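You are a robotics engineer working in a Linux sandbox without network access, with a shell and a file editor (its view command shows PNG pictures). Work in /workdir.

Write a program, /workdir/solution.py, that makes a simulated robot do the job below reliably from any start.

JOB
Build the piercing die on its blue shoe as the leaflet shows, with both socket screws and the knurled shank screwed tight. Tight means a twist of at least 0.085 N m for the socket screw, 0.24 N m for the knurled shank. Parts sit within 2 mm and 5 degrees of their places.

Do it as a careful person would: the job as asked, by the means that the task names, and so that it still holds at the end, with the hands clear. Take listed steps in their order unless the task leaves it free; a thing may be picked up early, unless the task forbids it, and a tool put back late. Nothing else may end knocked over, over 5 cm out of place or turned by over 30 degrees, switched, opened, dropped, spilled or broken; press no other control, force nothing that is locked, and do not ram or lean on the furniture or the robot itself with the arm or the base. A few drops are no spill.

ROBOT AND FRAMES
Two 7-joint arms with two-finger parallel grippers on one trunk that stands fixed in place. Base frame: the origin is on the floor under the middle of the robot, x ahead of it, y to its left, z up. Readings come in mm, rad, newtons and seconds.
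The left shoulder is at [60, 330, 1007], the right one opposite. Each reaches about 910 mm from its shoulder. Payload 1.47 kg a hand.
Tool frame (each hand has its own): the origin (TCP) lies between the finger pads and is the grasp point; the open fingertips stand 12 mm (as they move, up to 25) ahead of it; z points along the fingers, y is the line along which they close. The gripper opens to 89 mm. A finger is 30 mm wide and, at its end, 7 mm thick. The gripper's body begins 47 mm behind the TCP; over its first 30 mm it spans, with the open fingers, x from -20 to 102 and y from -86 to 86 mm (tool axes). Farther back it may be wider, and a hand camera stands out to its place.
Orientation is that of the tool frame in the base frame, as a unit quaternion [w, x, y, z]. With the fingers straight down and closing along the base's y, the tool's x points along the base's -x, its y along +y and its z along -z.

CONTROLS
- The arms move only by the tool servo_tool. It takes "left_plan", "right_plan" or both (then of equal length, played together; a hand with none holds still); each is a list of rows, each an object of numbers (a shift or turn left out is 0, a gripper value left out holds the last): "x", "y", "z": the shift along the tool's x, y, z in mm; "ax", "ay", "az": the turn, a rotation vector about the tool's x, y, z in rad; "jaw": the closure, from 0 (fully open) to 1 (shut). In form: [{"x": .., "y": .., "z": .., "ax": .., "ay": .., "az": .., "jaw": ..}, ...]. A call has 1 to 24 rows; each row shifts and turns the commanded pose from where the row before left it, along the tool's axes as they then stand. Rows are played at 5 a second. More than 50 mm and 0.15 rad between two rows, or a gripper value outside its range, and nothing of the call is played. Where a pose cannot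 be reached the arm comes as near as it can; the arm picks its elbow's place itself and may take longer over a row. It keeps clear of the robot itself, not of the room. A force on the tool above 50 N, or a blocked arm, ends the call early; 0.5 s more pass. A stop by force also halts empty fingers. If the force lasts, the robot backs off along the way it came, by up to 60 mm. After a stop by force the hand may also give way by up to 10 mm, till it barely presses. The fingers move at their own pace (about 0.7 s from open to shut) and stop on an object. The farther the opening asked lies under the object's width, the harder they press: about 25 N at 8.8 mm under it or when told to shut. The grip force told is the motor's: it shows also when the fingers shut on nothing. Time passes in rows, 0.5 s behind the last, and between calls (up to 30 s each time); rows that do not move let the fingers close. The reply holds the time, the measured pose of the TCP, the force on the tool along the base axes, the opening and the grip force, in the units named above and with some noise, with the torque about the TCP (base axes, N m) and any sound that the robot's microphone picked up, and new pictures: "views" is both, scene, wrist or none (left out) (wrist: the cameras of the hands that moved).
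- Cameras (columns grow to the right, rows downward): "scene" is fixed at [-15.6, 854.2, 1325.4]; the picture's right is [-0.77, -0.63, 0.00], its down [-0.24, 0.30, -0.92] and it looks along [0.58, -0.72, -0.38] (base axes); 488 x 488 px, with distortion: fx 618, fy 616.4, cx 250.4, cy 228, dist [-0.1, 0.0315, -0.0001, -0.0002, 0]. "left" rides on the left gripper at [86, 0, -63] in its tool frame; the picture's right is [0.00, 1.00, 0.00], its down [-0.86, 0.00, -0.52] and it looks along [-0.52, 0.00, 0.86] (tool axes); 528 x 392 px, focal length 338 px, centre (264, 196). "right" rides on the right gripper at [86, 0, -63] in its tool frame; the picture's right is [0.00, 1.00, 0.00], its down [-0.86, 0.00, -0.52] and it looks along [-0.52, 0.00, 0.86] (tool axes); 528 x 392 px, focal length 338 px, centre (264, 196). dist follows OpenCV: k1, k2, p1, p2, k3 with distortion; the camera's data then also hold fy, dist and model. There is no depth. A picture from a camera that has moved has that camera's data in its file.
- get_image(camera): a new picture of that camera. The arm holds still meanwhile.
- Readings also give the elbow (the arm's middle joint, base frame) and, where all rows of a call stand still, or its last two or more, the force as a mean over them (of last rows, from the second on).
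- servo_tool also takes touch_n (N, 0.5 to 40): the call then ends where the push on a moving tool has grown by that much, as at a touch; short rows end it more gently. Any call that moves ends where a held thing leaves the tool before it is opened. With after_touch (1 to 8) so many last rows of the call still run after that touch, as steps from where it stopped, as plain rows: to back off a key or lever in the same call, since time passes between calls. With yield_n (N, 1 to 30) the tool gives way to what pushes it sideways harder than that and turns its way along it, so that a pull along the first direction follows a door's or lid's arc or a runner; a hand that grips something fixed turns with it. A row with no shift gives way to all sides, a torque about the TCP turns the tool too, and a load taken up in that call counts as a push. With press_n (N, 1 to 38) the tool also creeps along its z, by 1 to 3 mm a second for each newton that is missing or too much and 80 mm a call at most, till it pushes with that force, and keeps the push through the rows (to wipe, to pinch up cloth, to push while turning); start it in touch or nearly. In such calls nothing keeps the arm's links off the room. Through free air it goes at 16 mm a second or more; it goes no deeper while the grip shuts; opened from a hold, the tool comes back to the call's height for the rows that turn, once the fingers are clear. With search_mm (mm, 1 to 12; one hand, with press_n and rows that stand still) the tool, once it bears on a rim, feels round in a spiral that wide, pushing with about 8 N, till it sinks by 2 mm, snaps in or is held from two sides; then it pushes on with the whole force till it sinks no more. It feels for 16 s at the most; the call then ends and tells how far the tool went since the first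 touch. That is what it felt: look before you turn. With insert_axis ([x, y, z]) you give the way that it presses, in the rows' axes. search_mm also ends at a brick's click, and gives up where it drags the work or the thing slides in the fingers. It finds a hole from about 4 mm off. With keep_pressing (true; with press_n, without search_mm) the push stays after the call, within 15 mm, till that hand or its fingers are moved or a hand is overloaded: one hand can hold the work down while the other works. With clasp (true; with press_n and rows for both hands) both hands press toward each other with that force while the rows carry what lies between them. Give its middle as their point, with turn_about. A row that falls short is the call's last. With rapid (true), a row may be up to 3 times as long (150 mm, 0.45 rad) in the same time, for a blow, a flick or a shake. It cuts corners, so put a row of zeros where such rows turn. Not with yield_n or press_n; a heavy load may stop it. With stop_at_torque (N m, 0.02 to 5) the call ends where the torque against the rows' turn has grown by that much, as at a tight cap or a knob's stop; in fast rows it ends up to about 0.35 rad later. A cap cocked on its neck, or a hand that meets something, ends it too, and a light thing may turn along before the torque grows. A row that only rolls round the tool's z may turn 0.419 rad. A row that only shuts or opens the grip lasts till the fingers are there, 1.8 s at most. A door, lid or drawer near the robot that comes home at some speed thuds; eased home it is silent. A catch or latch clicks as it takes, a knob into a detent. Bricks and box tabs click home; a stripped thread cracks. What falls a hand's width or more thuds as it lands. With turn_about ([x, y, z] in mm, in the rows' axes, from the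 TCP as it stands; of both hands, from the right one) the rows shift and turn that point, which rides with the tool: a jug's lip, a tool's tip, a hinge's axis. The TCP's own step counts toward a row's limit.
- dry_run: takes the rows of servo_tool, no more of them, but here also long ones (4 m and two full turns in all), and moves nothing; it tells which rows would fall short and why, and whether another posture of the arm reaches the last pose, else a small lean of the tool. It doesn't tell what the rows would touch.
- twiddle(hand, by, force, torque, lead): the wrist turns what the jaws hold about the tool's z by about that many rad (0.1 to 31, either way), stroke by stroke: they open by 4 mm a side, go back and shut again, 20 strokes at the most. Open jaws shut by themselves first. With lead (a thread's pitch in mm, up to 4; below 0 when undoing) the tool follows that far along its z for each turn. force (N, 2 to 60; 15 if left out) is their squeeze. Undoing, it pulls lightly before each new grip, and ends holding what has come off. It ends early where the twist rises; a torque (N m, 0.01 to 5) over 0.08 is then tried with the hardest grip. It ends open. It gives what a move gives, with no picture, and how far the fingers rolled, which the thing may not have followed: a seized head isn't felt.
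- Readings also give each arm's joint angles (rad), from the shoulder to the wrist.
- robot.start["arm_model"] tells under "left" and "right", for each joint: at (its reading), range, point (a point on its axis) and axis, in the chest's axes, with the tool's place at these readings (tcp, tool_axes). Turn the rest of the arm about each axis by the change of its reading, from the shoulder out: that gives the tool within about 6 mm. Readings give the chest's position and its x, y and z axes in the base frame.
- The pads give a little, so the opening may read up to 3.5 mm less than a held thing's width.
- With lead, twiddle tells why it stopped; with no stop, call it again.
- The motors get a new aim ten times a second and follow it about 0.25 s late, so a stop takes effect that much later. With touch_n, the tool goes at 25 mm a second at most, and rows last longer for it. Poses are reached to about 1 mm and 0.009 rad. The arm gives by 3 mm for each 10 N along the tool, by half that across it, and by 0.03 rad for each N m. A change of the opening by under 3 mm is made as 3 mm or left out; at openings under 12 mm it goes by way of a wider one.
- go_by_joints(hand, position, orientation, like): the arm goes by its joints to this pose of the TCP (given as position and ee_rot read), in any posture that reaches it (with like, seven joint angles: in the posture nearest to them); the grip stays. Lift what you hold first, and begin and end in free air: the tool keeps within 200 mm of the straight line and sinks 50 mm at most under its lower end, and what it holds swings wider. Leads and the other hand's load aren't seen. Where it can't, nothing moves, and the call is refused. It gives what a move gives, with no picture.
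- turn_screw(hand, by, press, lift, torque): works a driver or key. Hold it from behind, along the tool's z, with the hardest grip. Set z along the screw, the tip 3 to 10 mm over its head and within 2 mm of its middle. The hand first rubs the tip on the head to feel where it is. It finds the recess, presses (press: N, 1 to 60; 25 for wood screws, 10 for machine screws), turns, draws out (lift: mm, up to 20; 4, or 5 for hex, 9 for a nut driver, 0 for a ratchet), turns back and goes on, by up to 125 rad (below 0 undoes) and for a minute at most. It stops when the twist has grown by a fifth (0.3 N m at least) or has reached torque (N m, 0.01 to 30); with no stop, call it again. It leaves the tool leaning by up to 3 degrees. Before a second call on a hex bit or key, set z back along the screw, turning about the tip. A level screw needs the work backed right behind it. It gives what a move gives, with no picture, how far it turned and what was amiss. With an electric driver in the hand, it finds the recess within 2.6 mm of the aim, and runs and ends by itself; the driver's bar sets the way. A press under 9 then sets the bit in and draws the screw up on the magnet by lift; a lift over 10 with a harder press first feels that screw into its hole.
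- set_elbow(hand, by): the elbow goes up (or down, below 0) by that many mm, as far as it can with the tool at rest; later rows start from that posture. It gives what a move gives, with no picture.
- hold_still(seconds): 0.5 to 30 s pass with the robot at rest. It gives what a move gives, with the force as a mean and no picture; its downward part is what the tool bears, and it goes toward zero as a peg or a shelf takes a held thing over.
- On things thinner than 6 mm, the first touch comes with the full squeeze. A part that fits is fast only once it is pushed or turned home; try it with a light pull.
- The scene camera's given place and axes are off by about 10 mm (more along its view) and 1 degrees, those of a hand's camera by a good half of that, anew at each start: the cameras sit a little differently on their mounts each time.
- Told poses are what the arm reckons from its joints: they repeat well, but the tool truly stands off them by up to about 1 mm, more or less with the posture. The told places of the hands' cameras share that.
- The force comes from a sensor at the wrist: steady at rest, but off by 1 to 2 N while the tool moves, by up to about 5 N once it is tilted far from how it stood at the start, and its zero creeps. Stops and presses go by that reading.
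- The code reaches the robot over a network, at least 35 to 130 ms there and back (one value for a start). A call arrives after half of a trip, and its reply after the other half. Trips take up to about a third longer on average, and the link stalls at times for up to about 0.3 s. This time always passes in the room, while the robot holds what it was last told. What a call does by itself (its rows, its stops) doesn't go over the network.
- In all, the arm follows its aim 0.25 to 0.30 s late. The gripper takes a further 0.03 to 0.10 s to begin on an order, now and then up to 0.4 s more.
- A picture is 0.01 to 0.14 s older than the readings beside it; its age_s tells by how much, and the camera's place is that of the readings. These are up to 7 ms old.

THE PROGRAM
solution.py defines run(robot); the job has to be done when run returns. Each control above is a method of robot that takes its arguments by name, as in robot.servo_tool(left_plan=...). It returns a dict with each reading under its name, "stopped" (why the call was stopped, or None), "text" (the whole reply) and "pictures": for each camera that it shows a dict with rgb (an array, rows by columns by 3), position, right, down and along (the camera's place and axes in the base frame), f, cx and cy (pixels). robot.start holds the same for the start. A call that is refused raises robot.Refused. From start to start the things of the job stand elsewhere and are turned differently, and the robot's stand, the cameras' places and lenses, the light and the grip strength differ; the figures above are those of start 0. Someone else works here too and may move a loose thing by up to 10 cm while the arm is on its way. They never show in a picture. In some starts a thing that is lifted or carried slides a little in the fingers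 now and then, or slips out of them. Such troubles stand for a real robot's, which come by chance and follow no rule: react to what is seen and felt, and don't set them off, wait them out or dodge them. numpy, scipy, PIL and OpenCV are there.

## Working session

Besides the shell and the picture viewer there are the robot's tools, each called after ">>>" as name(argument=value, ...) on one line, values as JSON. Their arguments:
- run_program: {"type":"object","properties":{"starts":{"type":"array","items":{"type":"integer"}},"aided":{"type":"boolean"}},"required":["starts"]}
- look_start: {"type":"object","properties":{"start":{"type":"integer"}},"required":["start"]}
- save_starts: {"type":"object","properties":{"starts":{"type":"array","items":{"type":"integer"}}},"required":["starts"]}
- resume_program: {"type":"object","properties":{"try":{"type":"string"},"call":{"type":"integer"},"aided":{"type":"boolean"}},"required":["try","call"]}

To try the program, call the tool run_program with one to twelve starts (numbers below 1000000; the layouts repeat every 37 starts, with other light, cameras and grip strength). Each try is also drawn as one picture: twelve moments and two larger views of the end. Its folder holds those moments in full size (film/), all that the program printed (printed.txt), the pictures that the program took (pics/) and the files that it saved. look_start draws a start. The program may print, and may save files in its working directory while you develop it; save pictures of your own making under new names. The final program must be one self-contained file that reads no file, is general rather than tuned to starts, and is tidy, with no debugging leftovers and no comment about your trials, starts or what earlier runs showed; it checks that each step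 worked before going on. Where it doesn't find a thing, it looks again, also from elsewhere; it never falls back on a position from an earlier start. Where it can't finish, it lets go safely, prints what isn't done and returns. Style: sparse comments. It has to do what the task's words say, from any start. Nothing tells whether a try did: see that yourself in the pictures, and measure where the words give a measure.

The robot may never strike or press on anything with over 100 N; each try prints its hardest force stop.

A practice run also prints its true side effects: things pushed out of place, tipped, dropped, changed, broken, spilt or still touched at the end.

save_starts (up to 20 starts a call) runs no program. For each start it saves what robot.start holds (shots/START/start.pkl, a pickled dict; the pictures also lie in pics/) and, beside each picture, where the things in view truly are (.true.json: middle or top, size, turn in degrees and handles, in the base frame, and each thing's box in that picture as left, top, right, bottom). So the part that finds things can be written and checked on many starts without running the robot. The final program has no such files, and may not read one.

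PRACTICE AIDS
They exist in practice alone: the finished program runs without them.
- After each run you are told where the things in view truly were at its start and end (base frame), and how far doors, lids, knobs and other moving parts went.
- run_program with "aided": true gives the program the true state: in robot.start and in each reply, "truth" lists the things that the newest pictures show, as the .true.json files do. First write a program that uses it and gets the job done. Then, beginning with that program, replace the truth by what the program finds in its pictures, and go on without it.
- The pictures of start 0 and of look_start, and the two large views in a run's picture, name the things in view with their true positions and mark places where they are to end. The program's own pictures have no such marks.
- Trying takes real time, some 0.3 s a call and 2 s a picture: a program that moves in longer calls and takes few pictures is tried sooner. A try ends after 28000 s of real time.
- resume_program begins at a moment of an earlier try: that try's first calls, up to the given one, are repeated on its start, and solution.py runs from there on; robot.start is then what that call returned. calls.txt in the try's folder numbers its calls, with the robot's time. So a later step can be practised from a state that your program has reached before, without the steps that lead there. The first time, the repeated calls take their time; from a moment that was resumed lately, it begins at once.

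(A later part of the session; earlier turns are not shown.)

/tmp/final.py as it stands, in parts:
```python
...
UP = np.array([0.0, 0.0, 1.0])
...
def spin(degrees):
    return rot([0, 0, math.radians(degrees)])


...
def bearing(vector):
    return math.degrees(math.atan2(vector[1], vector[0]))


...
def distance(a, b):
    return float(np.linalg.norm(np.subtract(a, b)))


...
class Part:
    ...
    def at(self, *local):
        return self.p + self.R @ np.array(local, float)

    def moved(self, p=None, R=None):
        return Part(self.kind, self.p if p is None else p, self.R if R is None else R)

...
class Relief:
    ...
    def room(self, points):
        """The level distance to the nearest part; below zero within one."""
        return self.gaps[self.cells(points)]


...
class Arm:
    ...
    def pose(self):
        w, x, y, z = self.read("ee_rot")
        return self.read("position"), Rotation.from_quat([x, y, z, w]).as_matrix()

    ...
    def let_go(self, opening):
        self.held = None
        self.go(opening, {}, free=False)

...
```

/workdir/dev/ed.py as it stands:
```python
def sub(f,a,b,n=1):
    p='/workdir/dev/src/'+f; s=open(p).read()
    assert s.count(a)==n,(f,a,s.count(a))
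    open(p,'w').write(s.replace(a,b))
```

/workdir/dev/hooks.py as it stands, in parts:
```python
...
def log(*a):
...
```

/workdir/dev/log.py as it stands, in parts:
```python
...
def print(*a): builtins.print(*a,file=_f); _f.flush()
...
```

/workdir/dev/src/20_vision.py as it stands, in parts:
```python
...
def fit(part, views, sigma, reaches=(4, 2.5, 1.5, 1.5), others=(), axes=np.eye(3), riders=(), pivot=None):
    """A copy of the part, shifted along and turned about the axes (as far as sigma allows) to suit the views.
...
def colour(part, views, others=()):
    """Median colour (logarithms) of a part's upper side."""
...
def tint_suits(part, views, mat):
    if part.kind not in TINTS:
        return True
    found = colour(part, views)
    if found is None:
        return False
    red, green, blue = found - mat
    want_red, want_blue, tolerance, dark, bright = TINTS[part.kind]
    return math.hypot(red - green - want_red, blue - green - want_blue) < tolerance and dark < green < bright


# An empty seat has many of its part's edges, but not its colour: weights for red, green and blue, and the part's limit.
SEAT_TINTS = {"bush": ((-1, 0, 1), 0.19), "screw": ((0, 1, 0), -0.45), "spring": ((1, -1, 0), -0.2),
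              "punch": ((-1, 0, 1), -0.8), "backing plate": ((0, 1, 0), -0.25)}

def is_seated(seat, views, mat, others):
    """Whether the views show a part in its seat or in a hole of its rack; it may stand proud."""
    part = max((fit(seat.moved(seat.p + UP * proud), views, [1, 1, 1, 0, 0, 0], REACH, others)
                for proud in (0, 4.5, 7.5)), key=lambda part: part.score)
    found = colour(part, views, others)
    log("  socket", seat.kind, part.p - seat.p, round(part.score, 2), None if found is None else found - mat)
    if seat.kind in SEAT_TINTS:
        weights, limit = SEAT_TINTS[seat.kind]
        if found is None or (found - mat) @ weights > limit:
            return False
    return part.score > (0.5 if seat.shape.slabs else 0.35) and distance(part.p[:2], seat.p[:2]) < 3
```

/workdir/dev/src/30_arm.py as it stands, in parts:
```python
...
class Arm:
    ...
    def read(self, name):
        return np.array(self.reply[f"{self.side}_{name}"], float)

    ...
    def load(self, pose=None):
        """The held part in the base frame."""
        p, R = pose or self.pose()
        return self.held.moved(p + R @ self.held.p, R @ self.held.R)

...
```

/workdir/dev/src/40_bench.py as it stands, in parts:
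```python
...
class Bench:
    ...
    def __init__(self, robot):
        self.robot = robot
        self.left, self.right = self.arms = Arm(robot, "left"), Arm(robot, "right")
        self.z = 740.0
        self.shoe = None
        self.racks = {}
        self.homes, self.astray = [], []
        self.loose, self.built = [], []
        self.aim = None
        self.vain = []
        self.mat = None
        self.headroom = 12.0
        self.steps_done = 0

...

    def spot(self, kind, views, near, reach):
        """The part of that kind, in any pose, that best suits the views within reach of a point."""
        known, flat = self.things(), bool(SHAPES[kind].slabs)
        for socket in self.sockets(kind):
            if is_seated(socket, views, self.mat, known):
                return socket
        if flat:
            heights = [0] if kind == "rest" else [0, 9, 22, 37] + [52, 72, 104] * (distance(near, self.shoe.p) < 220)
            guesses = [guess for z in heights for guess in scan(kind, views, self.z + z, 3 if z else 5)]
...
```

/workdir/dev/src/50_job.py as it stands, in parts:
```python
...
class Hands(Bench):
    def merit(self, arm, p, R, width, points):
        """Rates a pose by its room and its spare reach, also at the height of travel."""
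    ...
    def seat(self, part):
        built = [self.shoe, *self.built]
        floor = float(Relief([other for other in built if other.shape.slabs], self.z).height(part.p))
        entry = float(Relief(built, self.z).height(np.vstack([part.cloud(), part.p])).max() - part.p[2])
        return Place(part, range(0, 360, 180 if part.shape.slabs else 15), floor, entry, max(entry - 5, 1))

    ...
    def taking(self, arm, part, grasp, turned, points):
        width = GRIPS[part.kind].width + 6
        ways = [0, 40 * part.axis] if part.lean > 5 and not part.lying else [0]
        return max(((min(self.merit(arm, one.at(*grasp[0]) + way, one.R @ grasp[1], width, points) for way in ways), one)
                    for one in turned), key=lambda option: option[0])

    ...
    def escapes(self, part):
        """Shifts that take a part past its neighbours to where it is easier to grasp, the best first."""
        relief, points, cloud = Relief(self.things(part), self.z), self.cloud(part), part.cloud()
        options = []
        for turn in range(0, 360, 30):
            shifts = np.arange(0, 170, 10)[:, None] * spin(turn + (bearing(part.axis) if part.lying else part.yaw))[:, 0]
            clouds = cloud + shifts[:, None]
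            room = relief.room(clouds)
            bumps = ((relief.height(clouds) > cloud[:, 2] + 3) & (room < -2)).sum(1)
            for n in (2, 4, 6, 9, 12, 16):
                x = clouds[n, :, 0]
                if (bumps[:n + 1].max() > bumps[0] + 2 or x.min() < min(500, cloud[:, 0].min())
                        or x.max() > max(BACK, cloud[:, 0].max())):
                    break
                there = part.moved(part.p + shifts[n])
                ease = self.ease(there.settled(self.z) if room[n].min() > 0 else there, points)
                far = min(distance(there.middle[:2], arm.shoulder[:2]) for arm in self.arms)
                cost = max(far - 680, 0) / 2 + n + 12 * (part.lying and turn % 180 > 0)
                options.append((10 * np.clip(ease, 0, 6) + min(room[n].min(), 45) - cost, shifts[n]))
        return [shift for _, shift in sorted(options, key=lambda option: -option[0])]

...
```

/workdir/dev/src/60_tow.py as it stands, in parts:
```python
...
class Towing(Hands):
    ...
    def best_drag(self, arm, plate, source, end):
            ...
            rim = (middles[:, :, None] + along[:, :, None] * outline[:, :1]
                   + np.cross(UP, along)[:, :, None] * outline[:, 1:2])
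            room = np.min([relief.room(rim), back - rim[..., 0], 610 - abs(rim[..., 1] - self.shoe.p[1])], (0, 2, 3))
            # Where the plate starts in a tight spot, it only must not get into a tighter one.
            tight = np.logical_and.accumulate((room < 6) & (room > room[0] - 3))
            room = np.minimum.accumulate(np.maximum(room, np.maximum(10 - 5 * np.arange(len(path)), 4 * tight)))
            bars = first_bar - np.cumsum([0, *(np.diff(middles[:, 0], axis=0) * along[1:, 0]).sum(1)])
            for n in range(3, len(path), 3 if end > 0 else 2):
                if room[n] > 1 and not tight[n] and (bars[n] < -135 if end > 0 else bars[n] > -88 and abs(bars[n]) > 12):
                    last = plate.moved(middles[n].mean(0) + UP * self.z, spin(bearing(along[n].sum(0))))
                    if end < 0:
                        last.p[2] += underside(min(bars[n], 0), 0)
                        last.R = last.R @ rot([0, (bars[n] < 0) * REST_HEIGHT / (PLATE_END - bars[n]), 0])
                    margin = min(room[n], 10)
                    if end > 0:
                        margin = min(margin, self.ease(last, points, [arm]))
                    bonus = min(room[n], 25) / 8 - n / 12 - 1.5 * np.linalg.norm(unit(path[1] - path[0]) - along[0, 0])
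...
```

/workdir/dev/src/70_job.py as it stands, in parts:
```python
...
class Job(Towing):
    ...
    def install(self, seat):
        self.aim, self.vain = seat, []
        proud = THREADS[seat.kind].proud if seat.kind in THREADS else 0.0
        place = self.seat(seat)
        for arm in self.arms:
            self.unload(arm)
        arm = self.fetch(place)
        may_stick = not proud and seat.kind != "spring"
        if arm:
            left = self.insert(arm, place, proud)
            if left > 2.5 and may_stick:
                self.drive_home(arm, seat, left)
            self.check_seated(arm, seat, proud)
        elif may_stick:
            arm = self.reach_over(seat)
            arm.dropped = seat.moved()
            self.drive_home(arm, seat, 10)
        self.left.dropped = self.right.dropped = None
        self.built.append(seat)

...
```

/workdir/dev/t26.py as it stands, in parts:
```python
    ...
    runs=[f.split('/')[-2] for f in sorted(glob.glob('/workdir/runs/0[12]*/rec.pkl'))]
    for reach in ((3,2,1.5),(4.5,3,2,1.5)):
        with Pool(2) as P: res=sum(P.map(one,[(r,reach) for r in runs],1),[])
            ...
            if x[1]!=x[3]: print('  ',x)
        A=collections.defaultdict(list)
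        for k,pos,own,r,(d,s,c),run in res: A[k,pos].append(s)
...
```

View /workdir/pics/a.png

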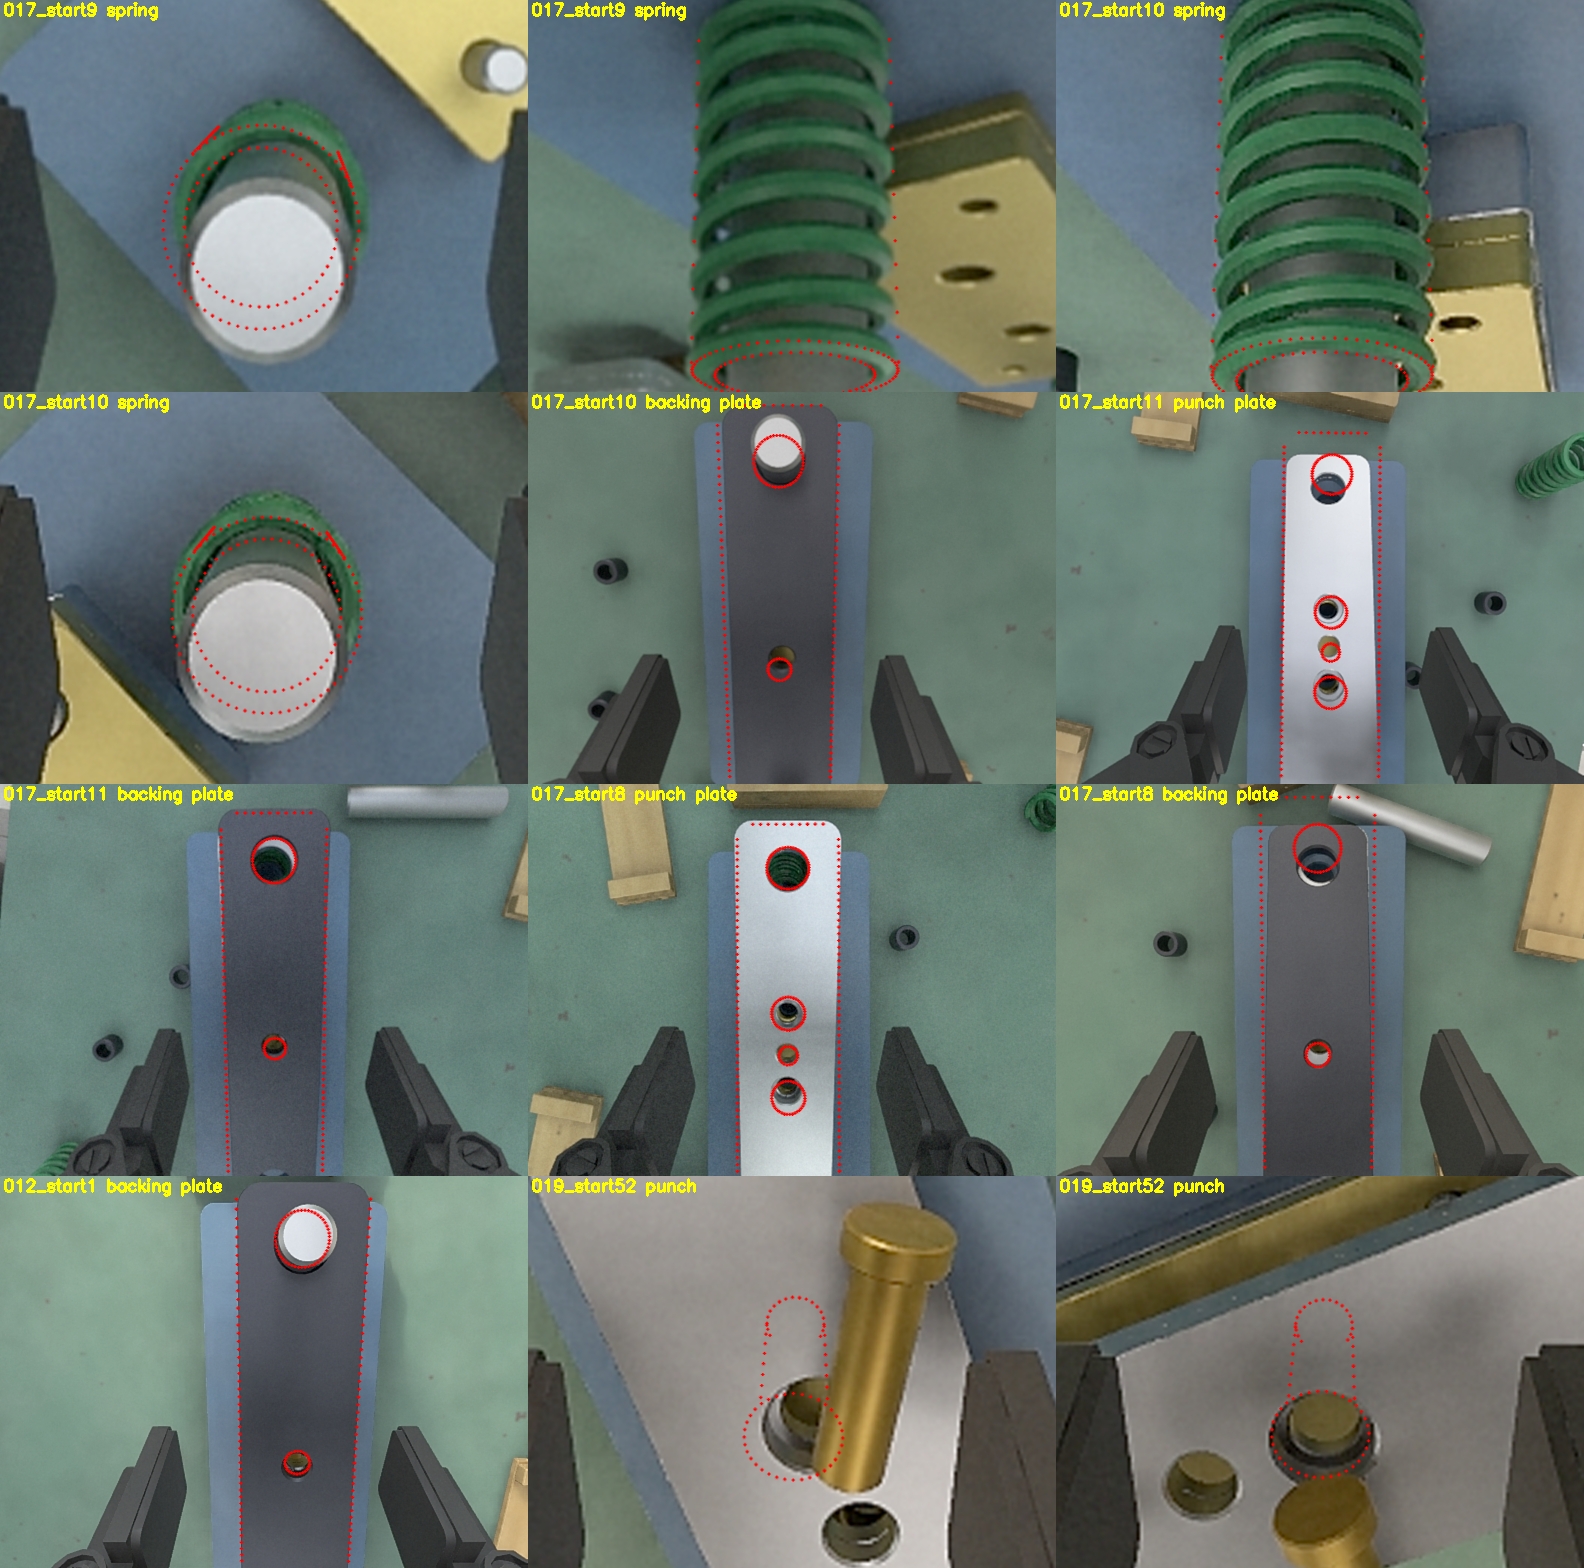

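```bash
cd /workdir/dev; python3 - <<'E'
from ed import sub
sub('20_vision.py','''SEAT_TINTS = {"bush": ((-1, 0, 1), 0.19), "screw": ((0, 1, 0), -0.45), "spring": ((1, -1, 0), -0.2),
              "punch": ((-1, 0, 1), -0.8), "backing plate": ((0, 1, 0), -0.25)}''','''SEAT_TINTS = {"bush": ((-1, 0, 1), 0.19), "screw": ((1, 0, -1), 0.58), "punch": ((-1, 0, 1), -0.8),
              "backing plate": ((0, 1, 0), -0.2)}''')
sub('20_vision.py','REACH, others','(4.5, 3, 2, 1.5), others')
sub('20_vision.py','else 0.35) and','else 0.33) and')
E
sed -i 's/for reach in ((3,2,1.5),(4.5,3,2,1.5)):/for reach in (0,):/; s/        A=collections.defaultdict(list)/        pickle.dump(res,open("\/tmp\/seat2.pkl","wb")); A=collections.defaultdict(list)/' t26.py; OMP_NUM_THREADS=1 python3 t26.py | head -24; python3 - <<'E'
import pickle,numpy as np
res=pickle.load(open('/tmp/seat2.pkl','rb'))
for kind,w in (('screw',(1,0,-1)),('bush',(-1,0,1)),('punch',(-1,0,1)),('backing plate',(0,1,0))):
    for pos in(True,False):
        v=np.sort([c@w for k,p,own,r,(d,s,c),run in res if k==kind and p==pos and c is not None]); print(kind,pos,v[:5].round(2),v[-6:].round(2), sum(c is None for k,p,own,r,(d,s,c),run in res if k==kind and p==pos))
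E
```

```text
0 975
   ('backing plate', True, True, False, (array([1.09, 0.05, 0.4 ]), 0.37, array([-0.44, -0.57, -0.29])), '012_start1')
   ('spring', False, False, True, (array([-0.66,  0.13,  7.  ]), 0.33, array([ 0.17, -0.05,  0.01])), '017_start10')
   ('backing plate', True, True, False, (array([2.11, 0.34, 7.61]), 0.29, array([-0.39, -0.57, -0.35])), '017_start10')
   ('shank', True, True, False, (array([ 0.59, -0.36, -0.25]), 0.03, array([-0.28, -0.4 , -0.18])), '017_start10')
   ('punch plate', True, True, False, (array([-1.69,  0.03,  7.56]), 0.23, array([ 0.21, -0.02,  0.19])), '017_start11')
   ('backing plate', True, True, False, (array([ 1.21, -0.06, -0.71]), 0.33, array([-0.56, -0.73, -0.47])), '017_start11')
   ('shank', True, True, False, (array([-0.19,  0.08, -0.15]), 0.09, array([-0.15, -0.19,  0.06])), '017_start11')
   ('punch plate', True, True, False, (array([ 0.02, -0.62, -0.69]), 0.33, array([0.65, 0.47, 0.67])), '017_start8')
   ('backing plate', True, True, False, (array([ 0.86, -0.11, -0.57]), 0.17, array([-0.4 , -0.63, -0.41])), '017_start8')
   ('stripper', True, True, False, (array([-0.95,  0.33,  4.4 ]), 0.08, array([ 0.63,  0.29, -0.04])), '017_start9')
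   ('stripper', True, True, False, (array([-0.69,  0.57,  4.07]), 0.08, array([0.72, 0.36, 0.01])), '017_start9')
   ('stripper', True, True, False, (array([-0.29,  0.81,  0.85]), 0.07, array([ 0.67,  0.32, -0.09])), '017_start9')
   ('screw', True, True, False, (array([ 0.2 , -0.21, -0.08]), 0.3, array([ 0.04, -0.27, -0.79])), '019_start49')
   ('screw', True, True, False, (array([ 0.45, -0.35, -0.07]), 0.76, array([-0.8 , -1.12, -1.47])), '019_start51')
   ('punch', True, True, False, (array([ 0.67, -0.17, -0.4 ]), 0.54, array([-0.79, -1.01, -1.18])), '019_start52')
   ('screw', True, True, False, (array([0.15, 0.15, 7.42]), 0.24, array([-0.06, -0.38, -0.86])), '024_start53')
('backing plate', False) 19 [0.15 0.19 0.21 0.27 0.5 ]
('backing plate', True) 20 [0.17 0.28 0.89 0.92 0.93]
('bush', False) 85 [0.36 0.37 0.48 0.59 0.62]
('bush', True) 57 [0.59 0.64 0.74 0.84 0.88]
('die block', False) 34 [0.04 0.04 0.06 0.1  0.13]
('die block', True) 33 [0.75 0.79 0.91 0.96 0.99]
('dowel', False) 32 [0.04 0.05 0.09 0.14 0.16]
screw True [-0.02 -0.02 -0.02 -0.02 -0.01] [0.51 0.56 0.57 0.67 0.81 0.82] 0
screw False [-0.27 -0.27 -0.24 -0.24 -0.23] [0.89 0.9  0.91 0.91 0.92 0.93] 0
bush True [-0.05 -0.04 -0.04 -0.03 -0.02] [0.1  0.1  0.1  0.11 0.12 0.14] 0
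bush False [0.23 0.27 0.27 0.28 0.29] [0.62 0.63 0.64 0.67 0.67 0.73] 0
punch True [-1.33 -1.32 -1.3  -1.3  -1.29] [-1.15 -1.14 -1.13 -1.1  -0.91 -0.4 ] 0
punch False [-0.53 -0.48 -0.47 -0.35 -0.28] [-0.    0.01  0.02  0.03  0.05  0.12] 0
backing plate True [-0.79 -0.75 -0.73 -0.72 -0.71] [-0.58 -0.57 -0.57 -0.53 -0.52 -0.44] 0
backing plate False [-0.14 -0.12 -0.09 -0.03  0.01] [0.08 0.11 0.18 0.2  0.36 0.46] 0
```

```bash
cd /workdir/dev; python3 - <<'E'
s=open('src/20_vision.py').read()
i=s.index('# An empty seat has')
s=s[:i]+'''# An empty seat may have its part's edges, but not its colour: the least score, weights for red, green and blue,
# and the most that they add up to on the part.
SEAT_TESTS = {"bush": (0.45, (-1, 0, 1), 0.19), "screw": (0.33, (1, 1, -1), 0.22), "punch": (0.45, (-1, 0, 1), -0.8),
              "backing plate": (0.5, (0, 1, 0), -0.2)}


def is_seated(seat, views, mat, others):
    """Whether the views show a part in its seat or in a hole of its rack; it may stand proud."""
    part = max((fit(seat.moved(seat.p + UP * proud), views, [1, 1, 1, 0, 0, 0], (4.5, 3, 2, 1.5), others)
                for proud in (0, 4.5, 7.5)), key=lambda part: part.score)
    least, weights, most = SEAT_TESTS.get(seat.kind, (0.5 if seat.shape.slabs else 0.33, None, None))
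    found = colour(part, views, others)
    log("  socket", seat.kind, part.p - seat.p, round(part.score, 2), None if found is None else found - mat)
    return (part.score > least and distance(part.p[:2], seat.p[:2]) < 3
            and (weights is None or found is not None and (found - mat) @ weights < most))
'''
open('src/20_vision.py','w').write(s)
E
OMP_NUM_THREADS=1 python3 t26.py | grep -v "017_\|012_" | head -8; python3 - <<'E'
import pickle,numpy as np
res=pickle.load(open('/tmp/seat2.pkl','rb'))
for kind,w in (('screw',(1,1,-1)),):
    for pos in(True,False):
        v=np.sort([c@w for k,p,own,r,(d,s,c),run in res if k==kind and p==pos and c is not None]); print(kind,pos,v[:5].round(2),v[-8:].round(2))
E
awk 'length>120 {print FILENAME": "FNR": "length}' src/*.py | head -30; grep -n "is_seated\|tint_suits" src/*.py
```

```text
0 975
   ('screw', True, True, False, (array([ 0.2 , -0.21, -0.08]), 0.3, array([ 0.04, -0.27, -0.79])), '019_start49')
   ('punch', True, True, False, (array([-0.09,  0.43, -0.26]), 0.35, array([ 0.38, -0.03, -0.53])), '019_start52')
   ('punch', True, True, np.False_, (array([ 0.67, -0.17, -0.4 ]), 0.54, array([-0.79, -1.01, -1.18])), '019_start52')
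   ('screw', True, True, False, (array([0.15, 0.15, 7.42]), 0.24, array([-0.06, -0.38, -0.86])), '024_start53')
('backing plate', False) 19 [0.15 0.19 0.21 0.27 0.5 ]
('backing plate', True) 20 [0.17 0.28 0.89 0.92 0.93]
('bush', False) 85 [0.36 0.37 0.48 0.59 0.62]
screw True [-1.39 -1.39 -1.38 -1.36 -1.29] [-0.25 -0.22 -0.15 -0.07 -0.05 -0.01  0.43  0.55]
screw False [-0.51 -0.45 -0.38 -0.37 -0.34] [1.33 1.34 1.34 1.38 1.39 1.4  1.42 1.43]
src/40_bench.py: 208: 136
src/40_bench.py: 246: 154
src/40_bench.py: 247: 127
src/50_job.py: 150: 121
src/50_job.py: 187: 191
src/50_job.py: 201: 131
src/50_job.py: 229: 121
src/50_job.py: 266: 121
src/50_job.py: 291: 141
src/50_job.py: 300: 123
src/50_job.py: 364: 131
src/50_job.py: 479: 155
src/50_job.py: 490: 134
src/60_tow.py: 69: 121
src/60_tow.py: 122: 122
src/20_vision.py:361:def tint_suits(part, views, mat):
src/20_vision.py:378:def is_seated(seat, views, mat, others):
src/40_bench.py:135:            if part.score > 0.45 and tint_suits(part, views, self.mat):
src/40_bench.py:180:                   for part in scan("shoe", [view], self.z + dz, 2) if tint_suits(part, [view], self.mat)]
src/40_bench.py:209:        if seen.score > 0.45 and tint_suits(seen, views, self.mat):
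src/40_bench.py:223:            if is_seated(socket, views, self.mat, known):
src/40_bench.py:245:        found = [(rank, part) for rank, part in found if part.score > 0.37 and tint_suits(part, views, self.mat)]
src/50_job.py:435:        if not is_seated(seat, [view], self.mat, self.things()):
```

```bash
cd /workdir/dev; python3 - <<'E'
from ed import sub
sub('20_vision.py','''              "backing plate": (0.5, (0, 1, 0), -0.2)}''','''              "backing plate": (0.5, (0, 1, 0), -0.2), "spring": (0.38, None, None)}''')
sub('20_vision.py','def is_seated(seat, views, mat, others):','def is_seated(seat, views, mat, others, margin=0.0):')
sub('20_vision.py','return (part.score > least and','return (part.score > least + margin and')
sub('40_bench.py','''            if is_seated(socket, views, self.mat, known):''','''            if is_seated(socket, views, self.mat, known, 0.07) and not self.is_phantom(socket):''')
sub('40_bench.py','''        found = [(rank, part) for rank, part in found if part.score > 0.37 and tint_suits(part, views, self.mat)]''',
'''        found = [(rank, part) for rank, part in found
                 if part.score > 0.37 and tint_suits(part, views, self.mat) and not self.is_phantom(part)]''')
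sub('40_bench.py','''    def spot(self, kind''','''    def is_phantom(self, part):
        """Whether the fingers have already shut on nothing at that pose."""
        return any(distance(part.middle, other.middle) < 5 and abs(part.axis @ other.axis) > 0.9
                   for other in self.phantoms)

    def spot(self, kind''')
sub('40_bench.py','''        self.vain = []
''','''        self.vain, self.phantoms = [], []
''')
sub('70_job.py','self.aim, self.vain = seat, []','self.aim, self.vain, self.phantoms = seat, [], []')
sub('50_job.py','''                return True
            arm.let_go(max(''','''                return True
            if arm.width < 2:
                self.phantoms.append(part)
            arm.let_go(max(''')
sub('50_job.py','''        return max(((min(self.merit(arm, one.at(*grasp[0]) + way, one.R @ grasp[1], width, points) for way in ways), one)
                    for one in turned), key=lambda option: option[0])''','''        merits = [min(self.merit(arm, one.at(*grasp[0]) + way, one.R @ grasp[1], width, points) for way in ways)
                  for one in turned]
        return max(merits), turned[int(np.argmax(merits))]''')
sub('50_job.py','''        options = []
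        for turn in range(0, 360, 30):
            shifts = np.arange(0, 170, 10)[:, None] * spin(turn + (bearing(part.axis) if part.lying else part.yaw))[:, 0]''','''        options, lengthwise = [], bearing(part.axis) if part.lying else part.yaw
        for turn in range(0, 360, 30):
            shifts = np.arange(0, 170, 10)[:, None] * spin(lengthwise + turn)[:, 0]''')
sub('60_tow.py','''                if room[n] > 1 and not tight[n] and (bars[n] < -135 if end > 0 else bars[n] > -88 and abs(bars[n]) > 12):''','''                may_stop = bars[n] < -135 if end > 0 else bars[n] > -88 and abs(bars[n]) > 12
                if room[n] > 1 and not tight[n] and may_stop:''')
E
cat clean.py | head -40; python3 clean.py /tmp/final.py; awk 'length>120' /tmp/final.py; python3 -m pyflakes /tmp/final.py 2>&1 | head; cat build.sh plain.py; time python3 t12.py "[26]" | tail -30
```

```text
"""Writes the final program: the sources without development lines."""
import glob,re,sys
s=''.join(open(f).read() for f in sorted(glob.glob('/workdir/dev/src/*.py')))
def sub(a,b):
    global s
    assert s.count(a)==1,(a,s.count(a)); s=s.replace(a,b)
sub('''        if not dev_load(self):
            self.persist(self.survey, attempts=2)
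            if dev(self): return
            # The backing plate's way out is barred once the die stands tall.
            self.persist(self.bring_within_reach, "backing plate", attempts=2)
            self.tidy_rests()
''','''        self.persist(self.survey, attempts=2)
        # The backing plate's way out is barred once the die stands tall.
        self.persist(self.bring_within_reach, "backing plate", attempts=2)
        self.tidy_rests()
''')
sub('''            if sum(p.kind == kind for p in self.built) == len(seats): continue
            for local in seats[sum(p.kind == kind for p in self.built):]:
                dev_save(self)
''','''            for local in seats:
''')
sub(', cost, round(take, 1), round(put, 1))',')')
sub('except self.robot.Refused as refusal:','except self.robot.Refused:')
sub('''                except Trouble as trouble:
                    log("TROUBLE", trouble)
''','''                except Trouble as trouble:
                    print(f"Left for later: {trouble}.")
''')
s=''.join(l for l in s.splitlines(True) if not re.match(r'\s*(for .*: )?log\(',l))
assert not re.search(r'\b(log\(|truth|dev_|dev\()',s.replace('np.log(',''))
open(sys.argv[1],'w').write(s)
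python3.13: No module named pyflakes
#!/bin/bash
cd /workdir/dev; cat src/*.py $@ hooks.py > ../solution.py; python3 -m py_compile ../solution.py; rm -rf ../__pycache__

MODES = {}
SEED = 1
RESUME = None
   tow backing plate -1 9.8 4 19 [ 834.72 -176.45  753.  ] -79
   tow backing plate 1 9.8 40 41 [ 746.49 -519.67  740.  ] -122
   plan dowel left 25 -11 0.0 11.0 11.0
   plan dowel left 32 -41 0.7 10.7 11.0
   plan die block right 10 102 0.0 10.5 10.1
   plan bush left 14 -24 0.7 10.9 9.7
   plan bush right 14 17 0.7 11.0 9.3
   plan stripper right 10 -76 0.0 10.3 10.1
   plan screw right 12 1 0.0 11.0 10.1
   plan screw right 28 16 1.4 10.9 10.2
   strokes left 60.0 14
   strokes right 90.0 10
   strokes left 60.0 14
   untwist right [-0.13  1.01  1.01  0.89 -0.63  1.52 -1.34] -> [-0.17 -0.13 -0.01  2.22  0.06  0.79 -0.22]
   strokes right 90.0 10
   plan pillar left 25 -11 0.0 11.0 11.0
   plan pillar left 25 -11 0.0 10.9 11.0
   plan spring left 40 -39 0.0 11.0 5.1
   plan spring right 40 16 0.0 11.0 5.0
   tow punch plate 1 10 28 1 [804.48 314.66 740.  ] 117
   untwist left [-0.81  0.61  0.83  1.74 -0.75  0.47  0.36] -> [ 0.02  0.28  0.    2.17 -0.   -0.09  0.  ]
   plan punch plate left 32 -63 0.7 10.5 10.5
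   plan punch right 12 16 0.0 10.9 9.7
   plan punch right 12 1 0.0 11.0 9.7
   plan backing plate right 20 58 0.0 10.4 10.4
   plan shank right 25 34 0.0 11.0 10.9
   strokes right 75.0 7
26 t=842 n=368 sw=2 cpu 22 ['PUSH backing plate']
real	0m23.269s
user	0m22.591s
sys	0m0.553s
```

```bash
cd /workdir/dev; ls; wc -l src/*; cat build.sh; cat brief.py
```

```text
base.py
brief.py
build.sh
cal.pkl
clean.py
core.py
ed.py
exp1.py
exp2.py
exp3.py
exp4.py
hooks.py
kin.py
lay.py
lg.py
log.py
mock.py
modes.py
mont.py
mounts.pkl
plain.py
show.py
src
src_v1
src_v2
src_v3
src_v4
src_v5
src_v6
src_v7
st.py
t1.py
t10.py
t11.py
t12.py
t13.py
t14.py
t15.py
t16.py
t17.py
t18.py
t19.py
t2.py
t20.py
t21.py
t22.py
t23.py
t24.py
t25.py
t26.py
t27.py
t3.py
t4.py
t5.py
t6.py
t7.py
t8.py
t9.py
v0.py
   271 src/10_geom.py
   386 src/20_vision.py
   274 src/30_arm.py
   305 src/40_bench.py
   498 src/50_job.py
   197 src/60_tow.py
   122 src/70_job.py
  2053 total
#!/bin/bash
cd /workdir/dev; cat src/*.py $@ hooks.py > ../solution.py; python3 -m py_compile ../solution.py; rm -rf ../__pycache__
import sys,re
# one line per step: only what departs from a plain first-shot success
for run in sys.argv[1:]:
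    print('==',run); out=[]
    for l in open(f'/workdir/runs/{run}/log.txt'):
        m=re.match(r'\s*(\d+)\s+(\d+) (.*)',l)
        if not m: out.append(l.rstrip()[:150]); continue
        t=re.sub(r'T\[.*|#\d+','',m[3]).strip(); n=[float(x) for x in re.findall(r'-?\d+\.?\d*',t)]; w=t.split()[0] if t else ''
        if w=='plan': k=' '.join(t.split()[1:3]); out.append(f'\n{m[1]} {k}'+(' LOW '+t if len(n)>1 and min(n[-2:])<3 or 'none' in t else ''))
        elif w=='dab' and 'False' in t: out.append('d')
        elif w=='search': out.append('S[%.1f %.1f %.1f]'%tuple(n[:3]))
        elif w=='inhand' and (abs(n[2])>2 or abs(n[3])>2 or n[4]<0.5): out.append('H[%.1f %.1f° %.2f]'%tuple(n[2:5]))
        elif w=='die' and (max(map(abs,n[:3]))>1.5 or n[4]<0.5): out.append('D[%.1f %.1f %.1f %.2f]'%(*n[:3],n[4]))
        elif w=='pressed' and n[2]>1.2: out.append('P%.1f'%n[2])
        elif w=='wiggled': out.append('W%.1f'%n[2])
        elif w=='pinched': out.append('p')
        elif w=='sits': out.append('s%.2f'%n[3]+(' z%.1f'%n[2] if abs(n[2])>2 else ''))
        elif w=='strokes': out.append('\n  '+t)
        elif w=='stroke': out.append('%d%s'%(n[4],'T' if 'True' in t else '') if 'True' in t else '.')
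        elif w in('TROUBLE','slide','vain','found','rest','refused','tow','end') or w=='pulled' and 'False' in t: out.append('|'+re.sub(r' +',' ',t)[:90]+'|')
        elif w=='*' and re.search('limit|blocked|left the tool|reach|thud|sound',t): out.append('<'+re.sub(r'.*stopped in','',t)[:70]+'>')
    print(' '.join(out))
```

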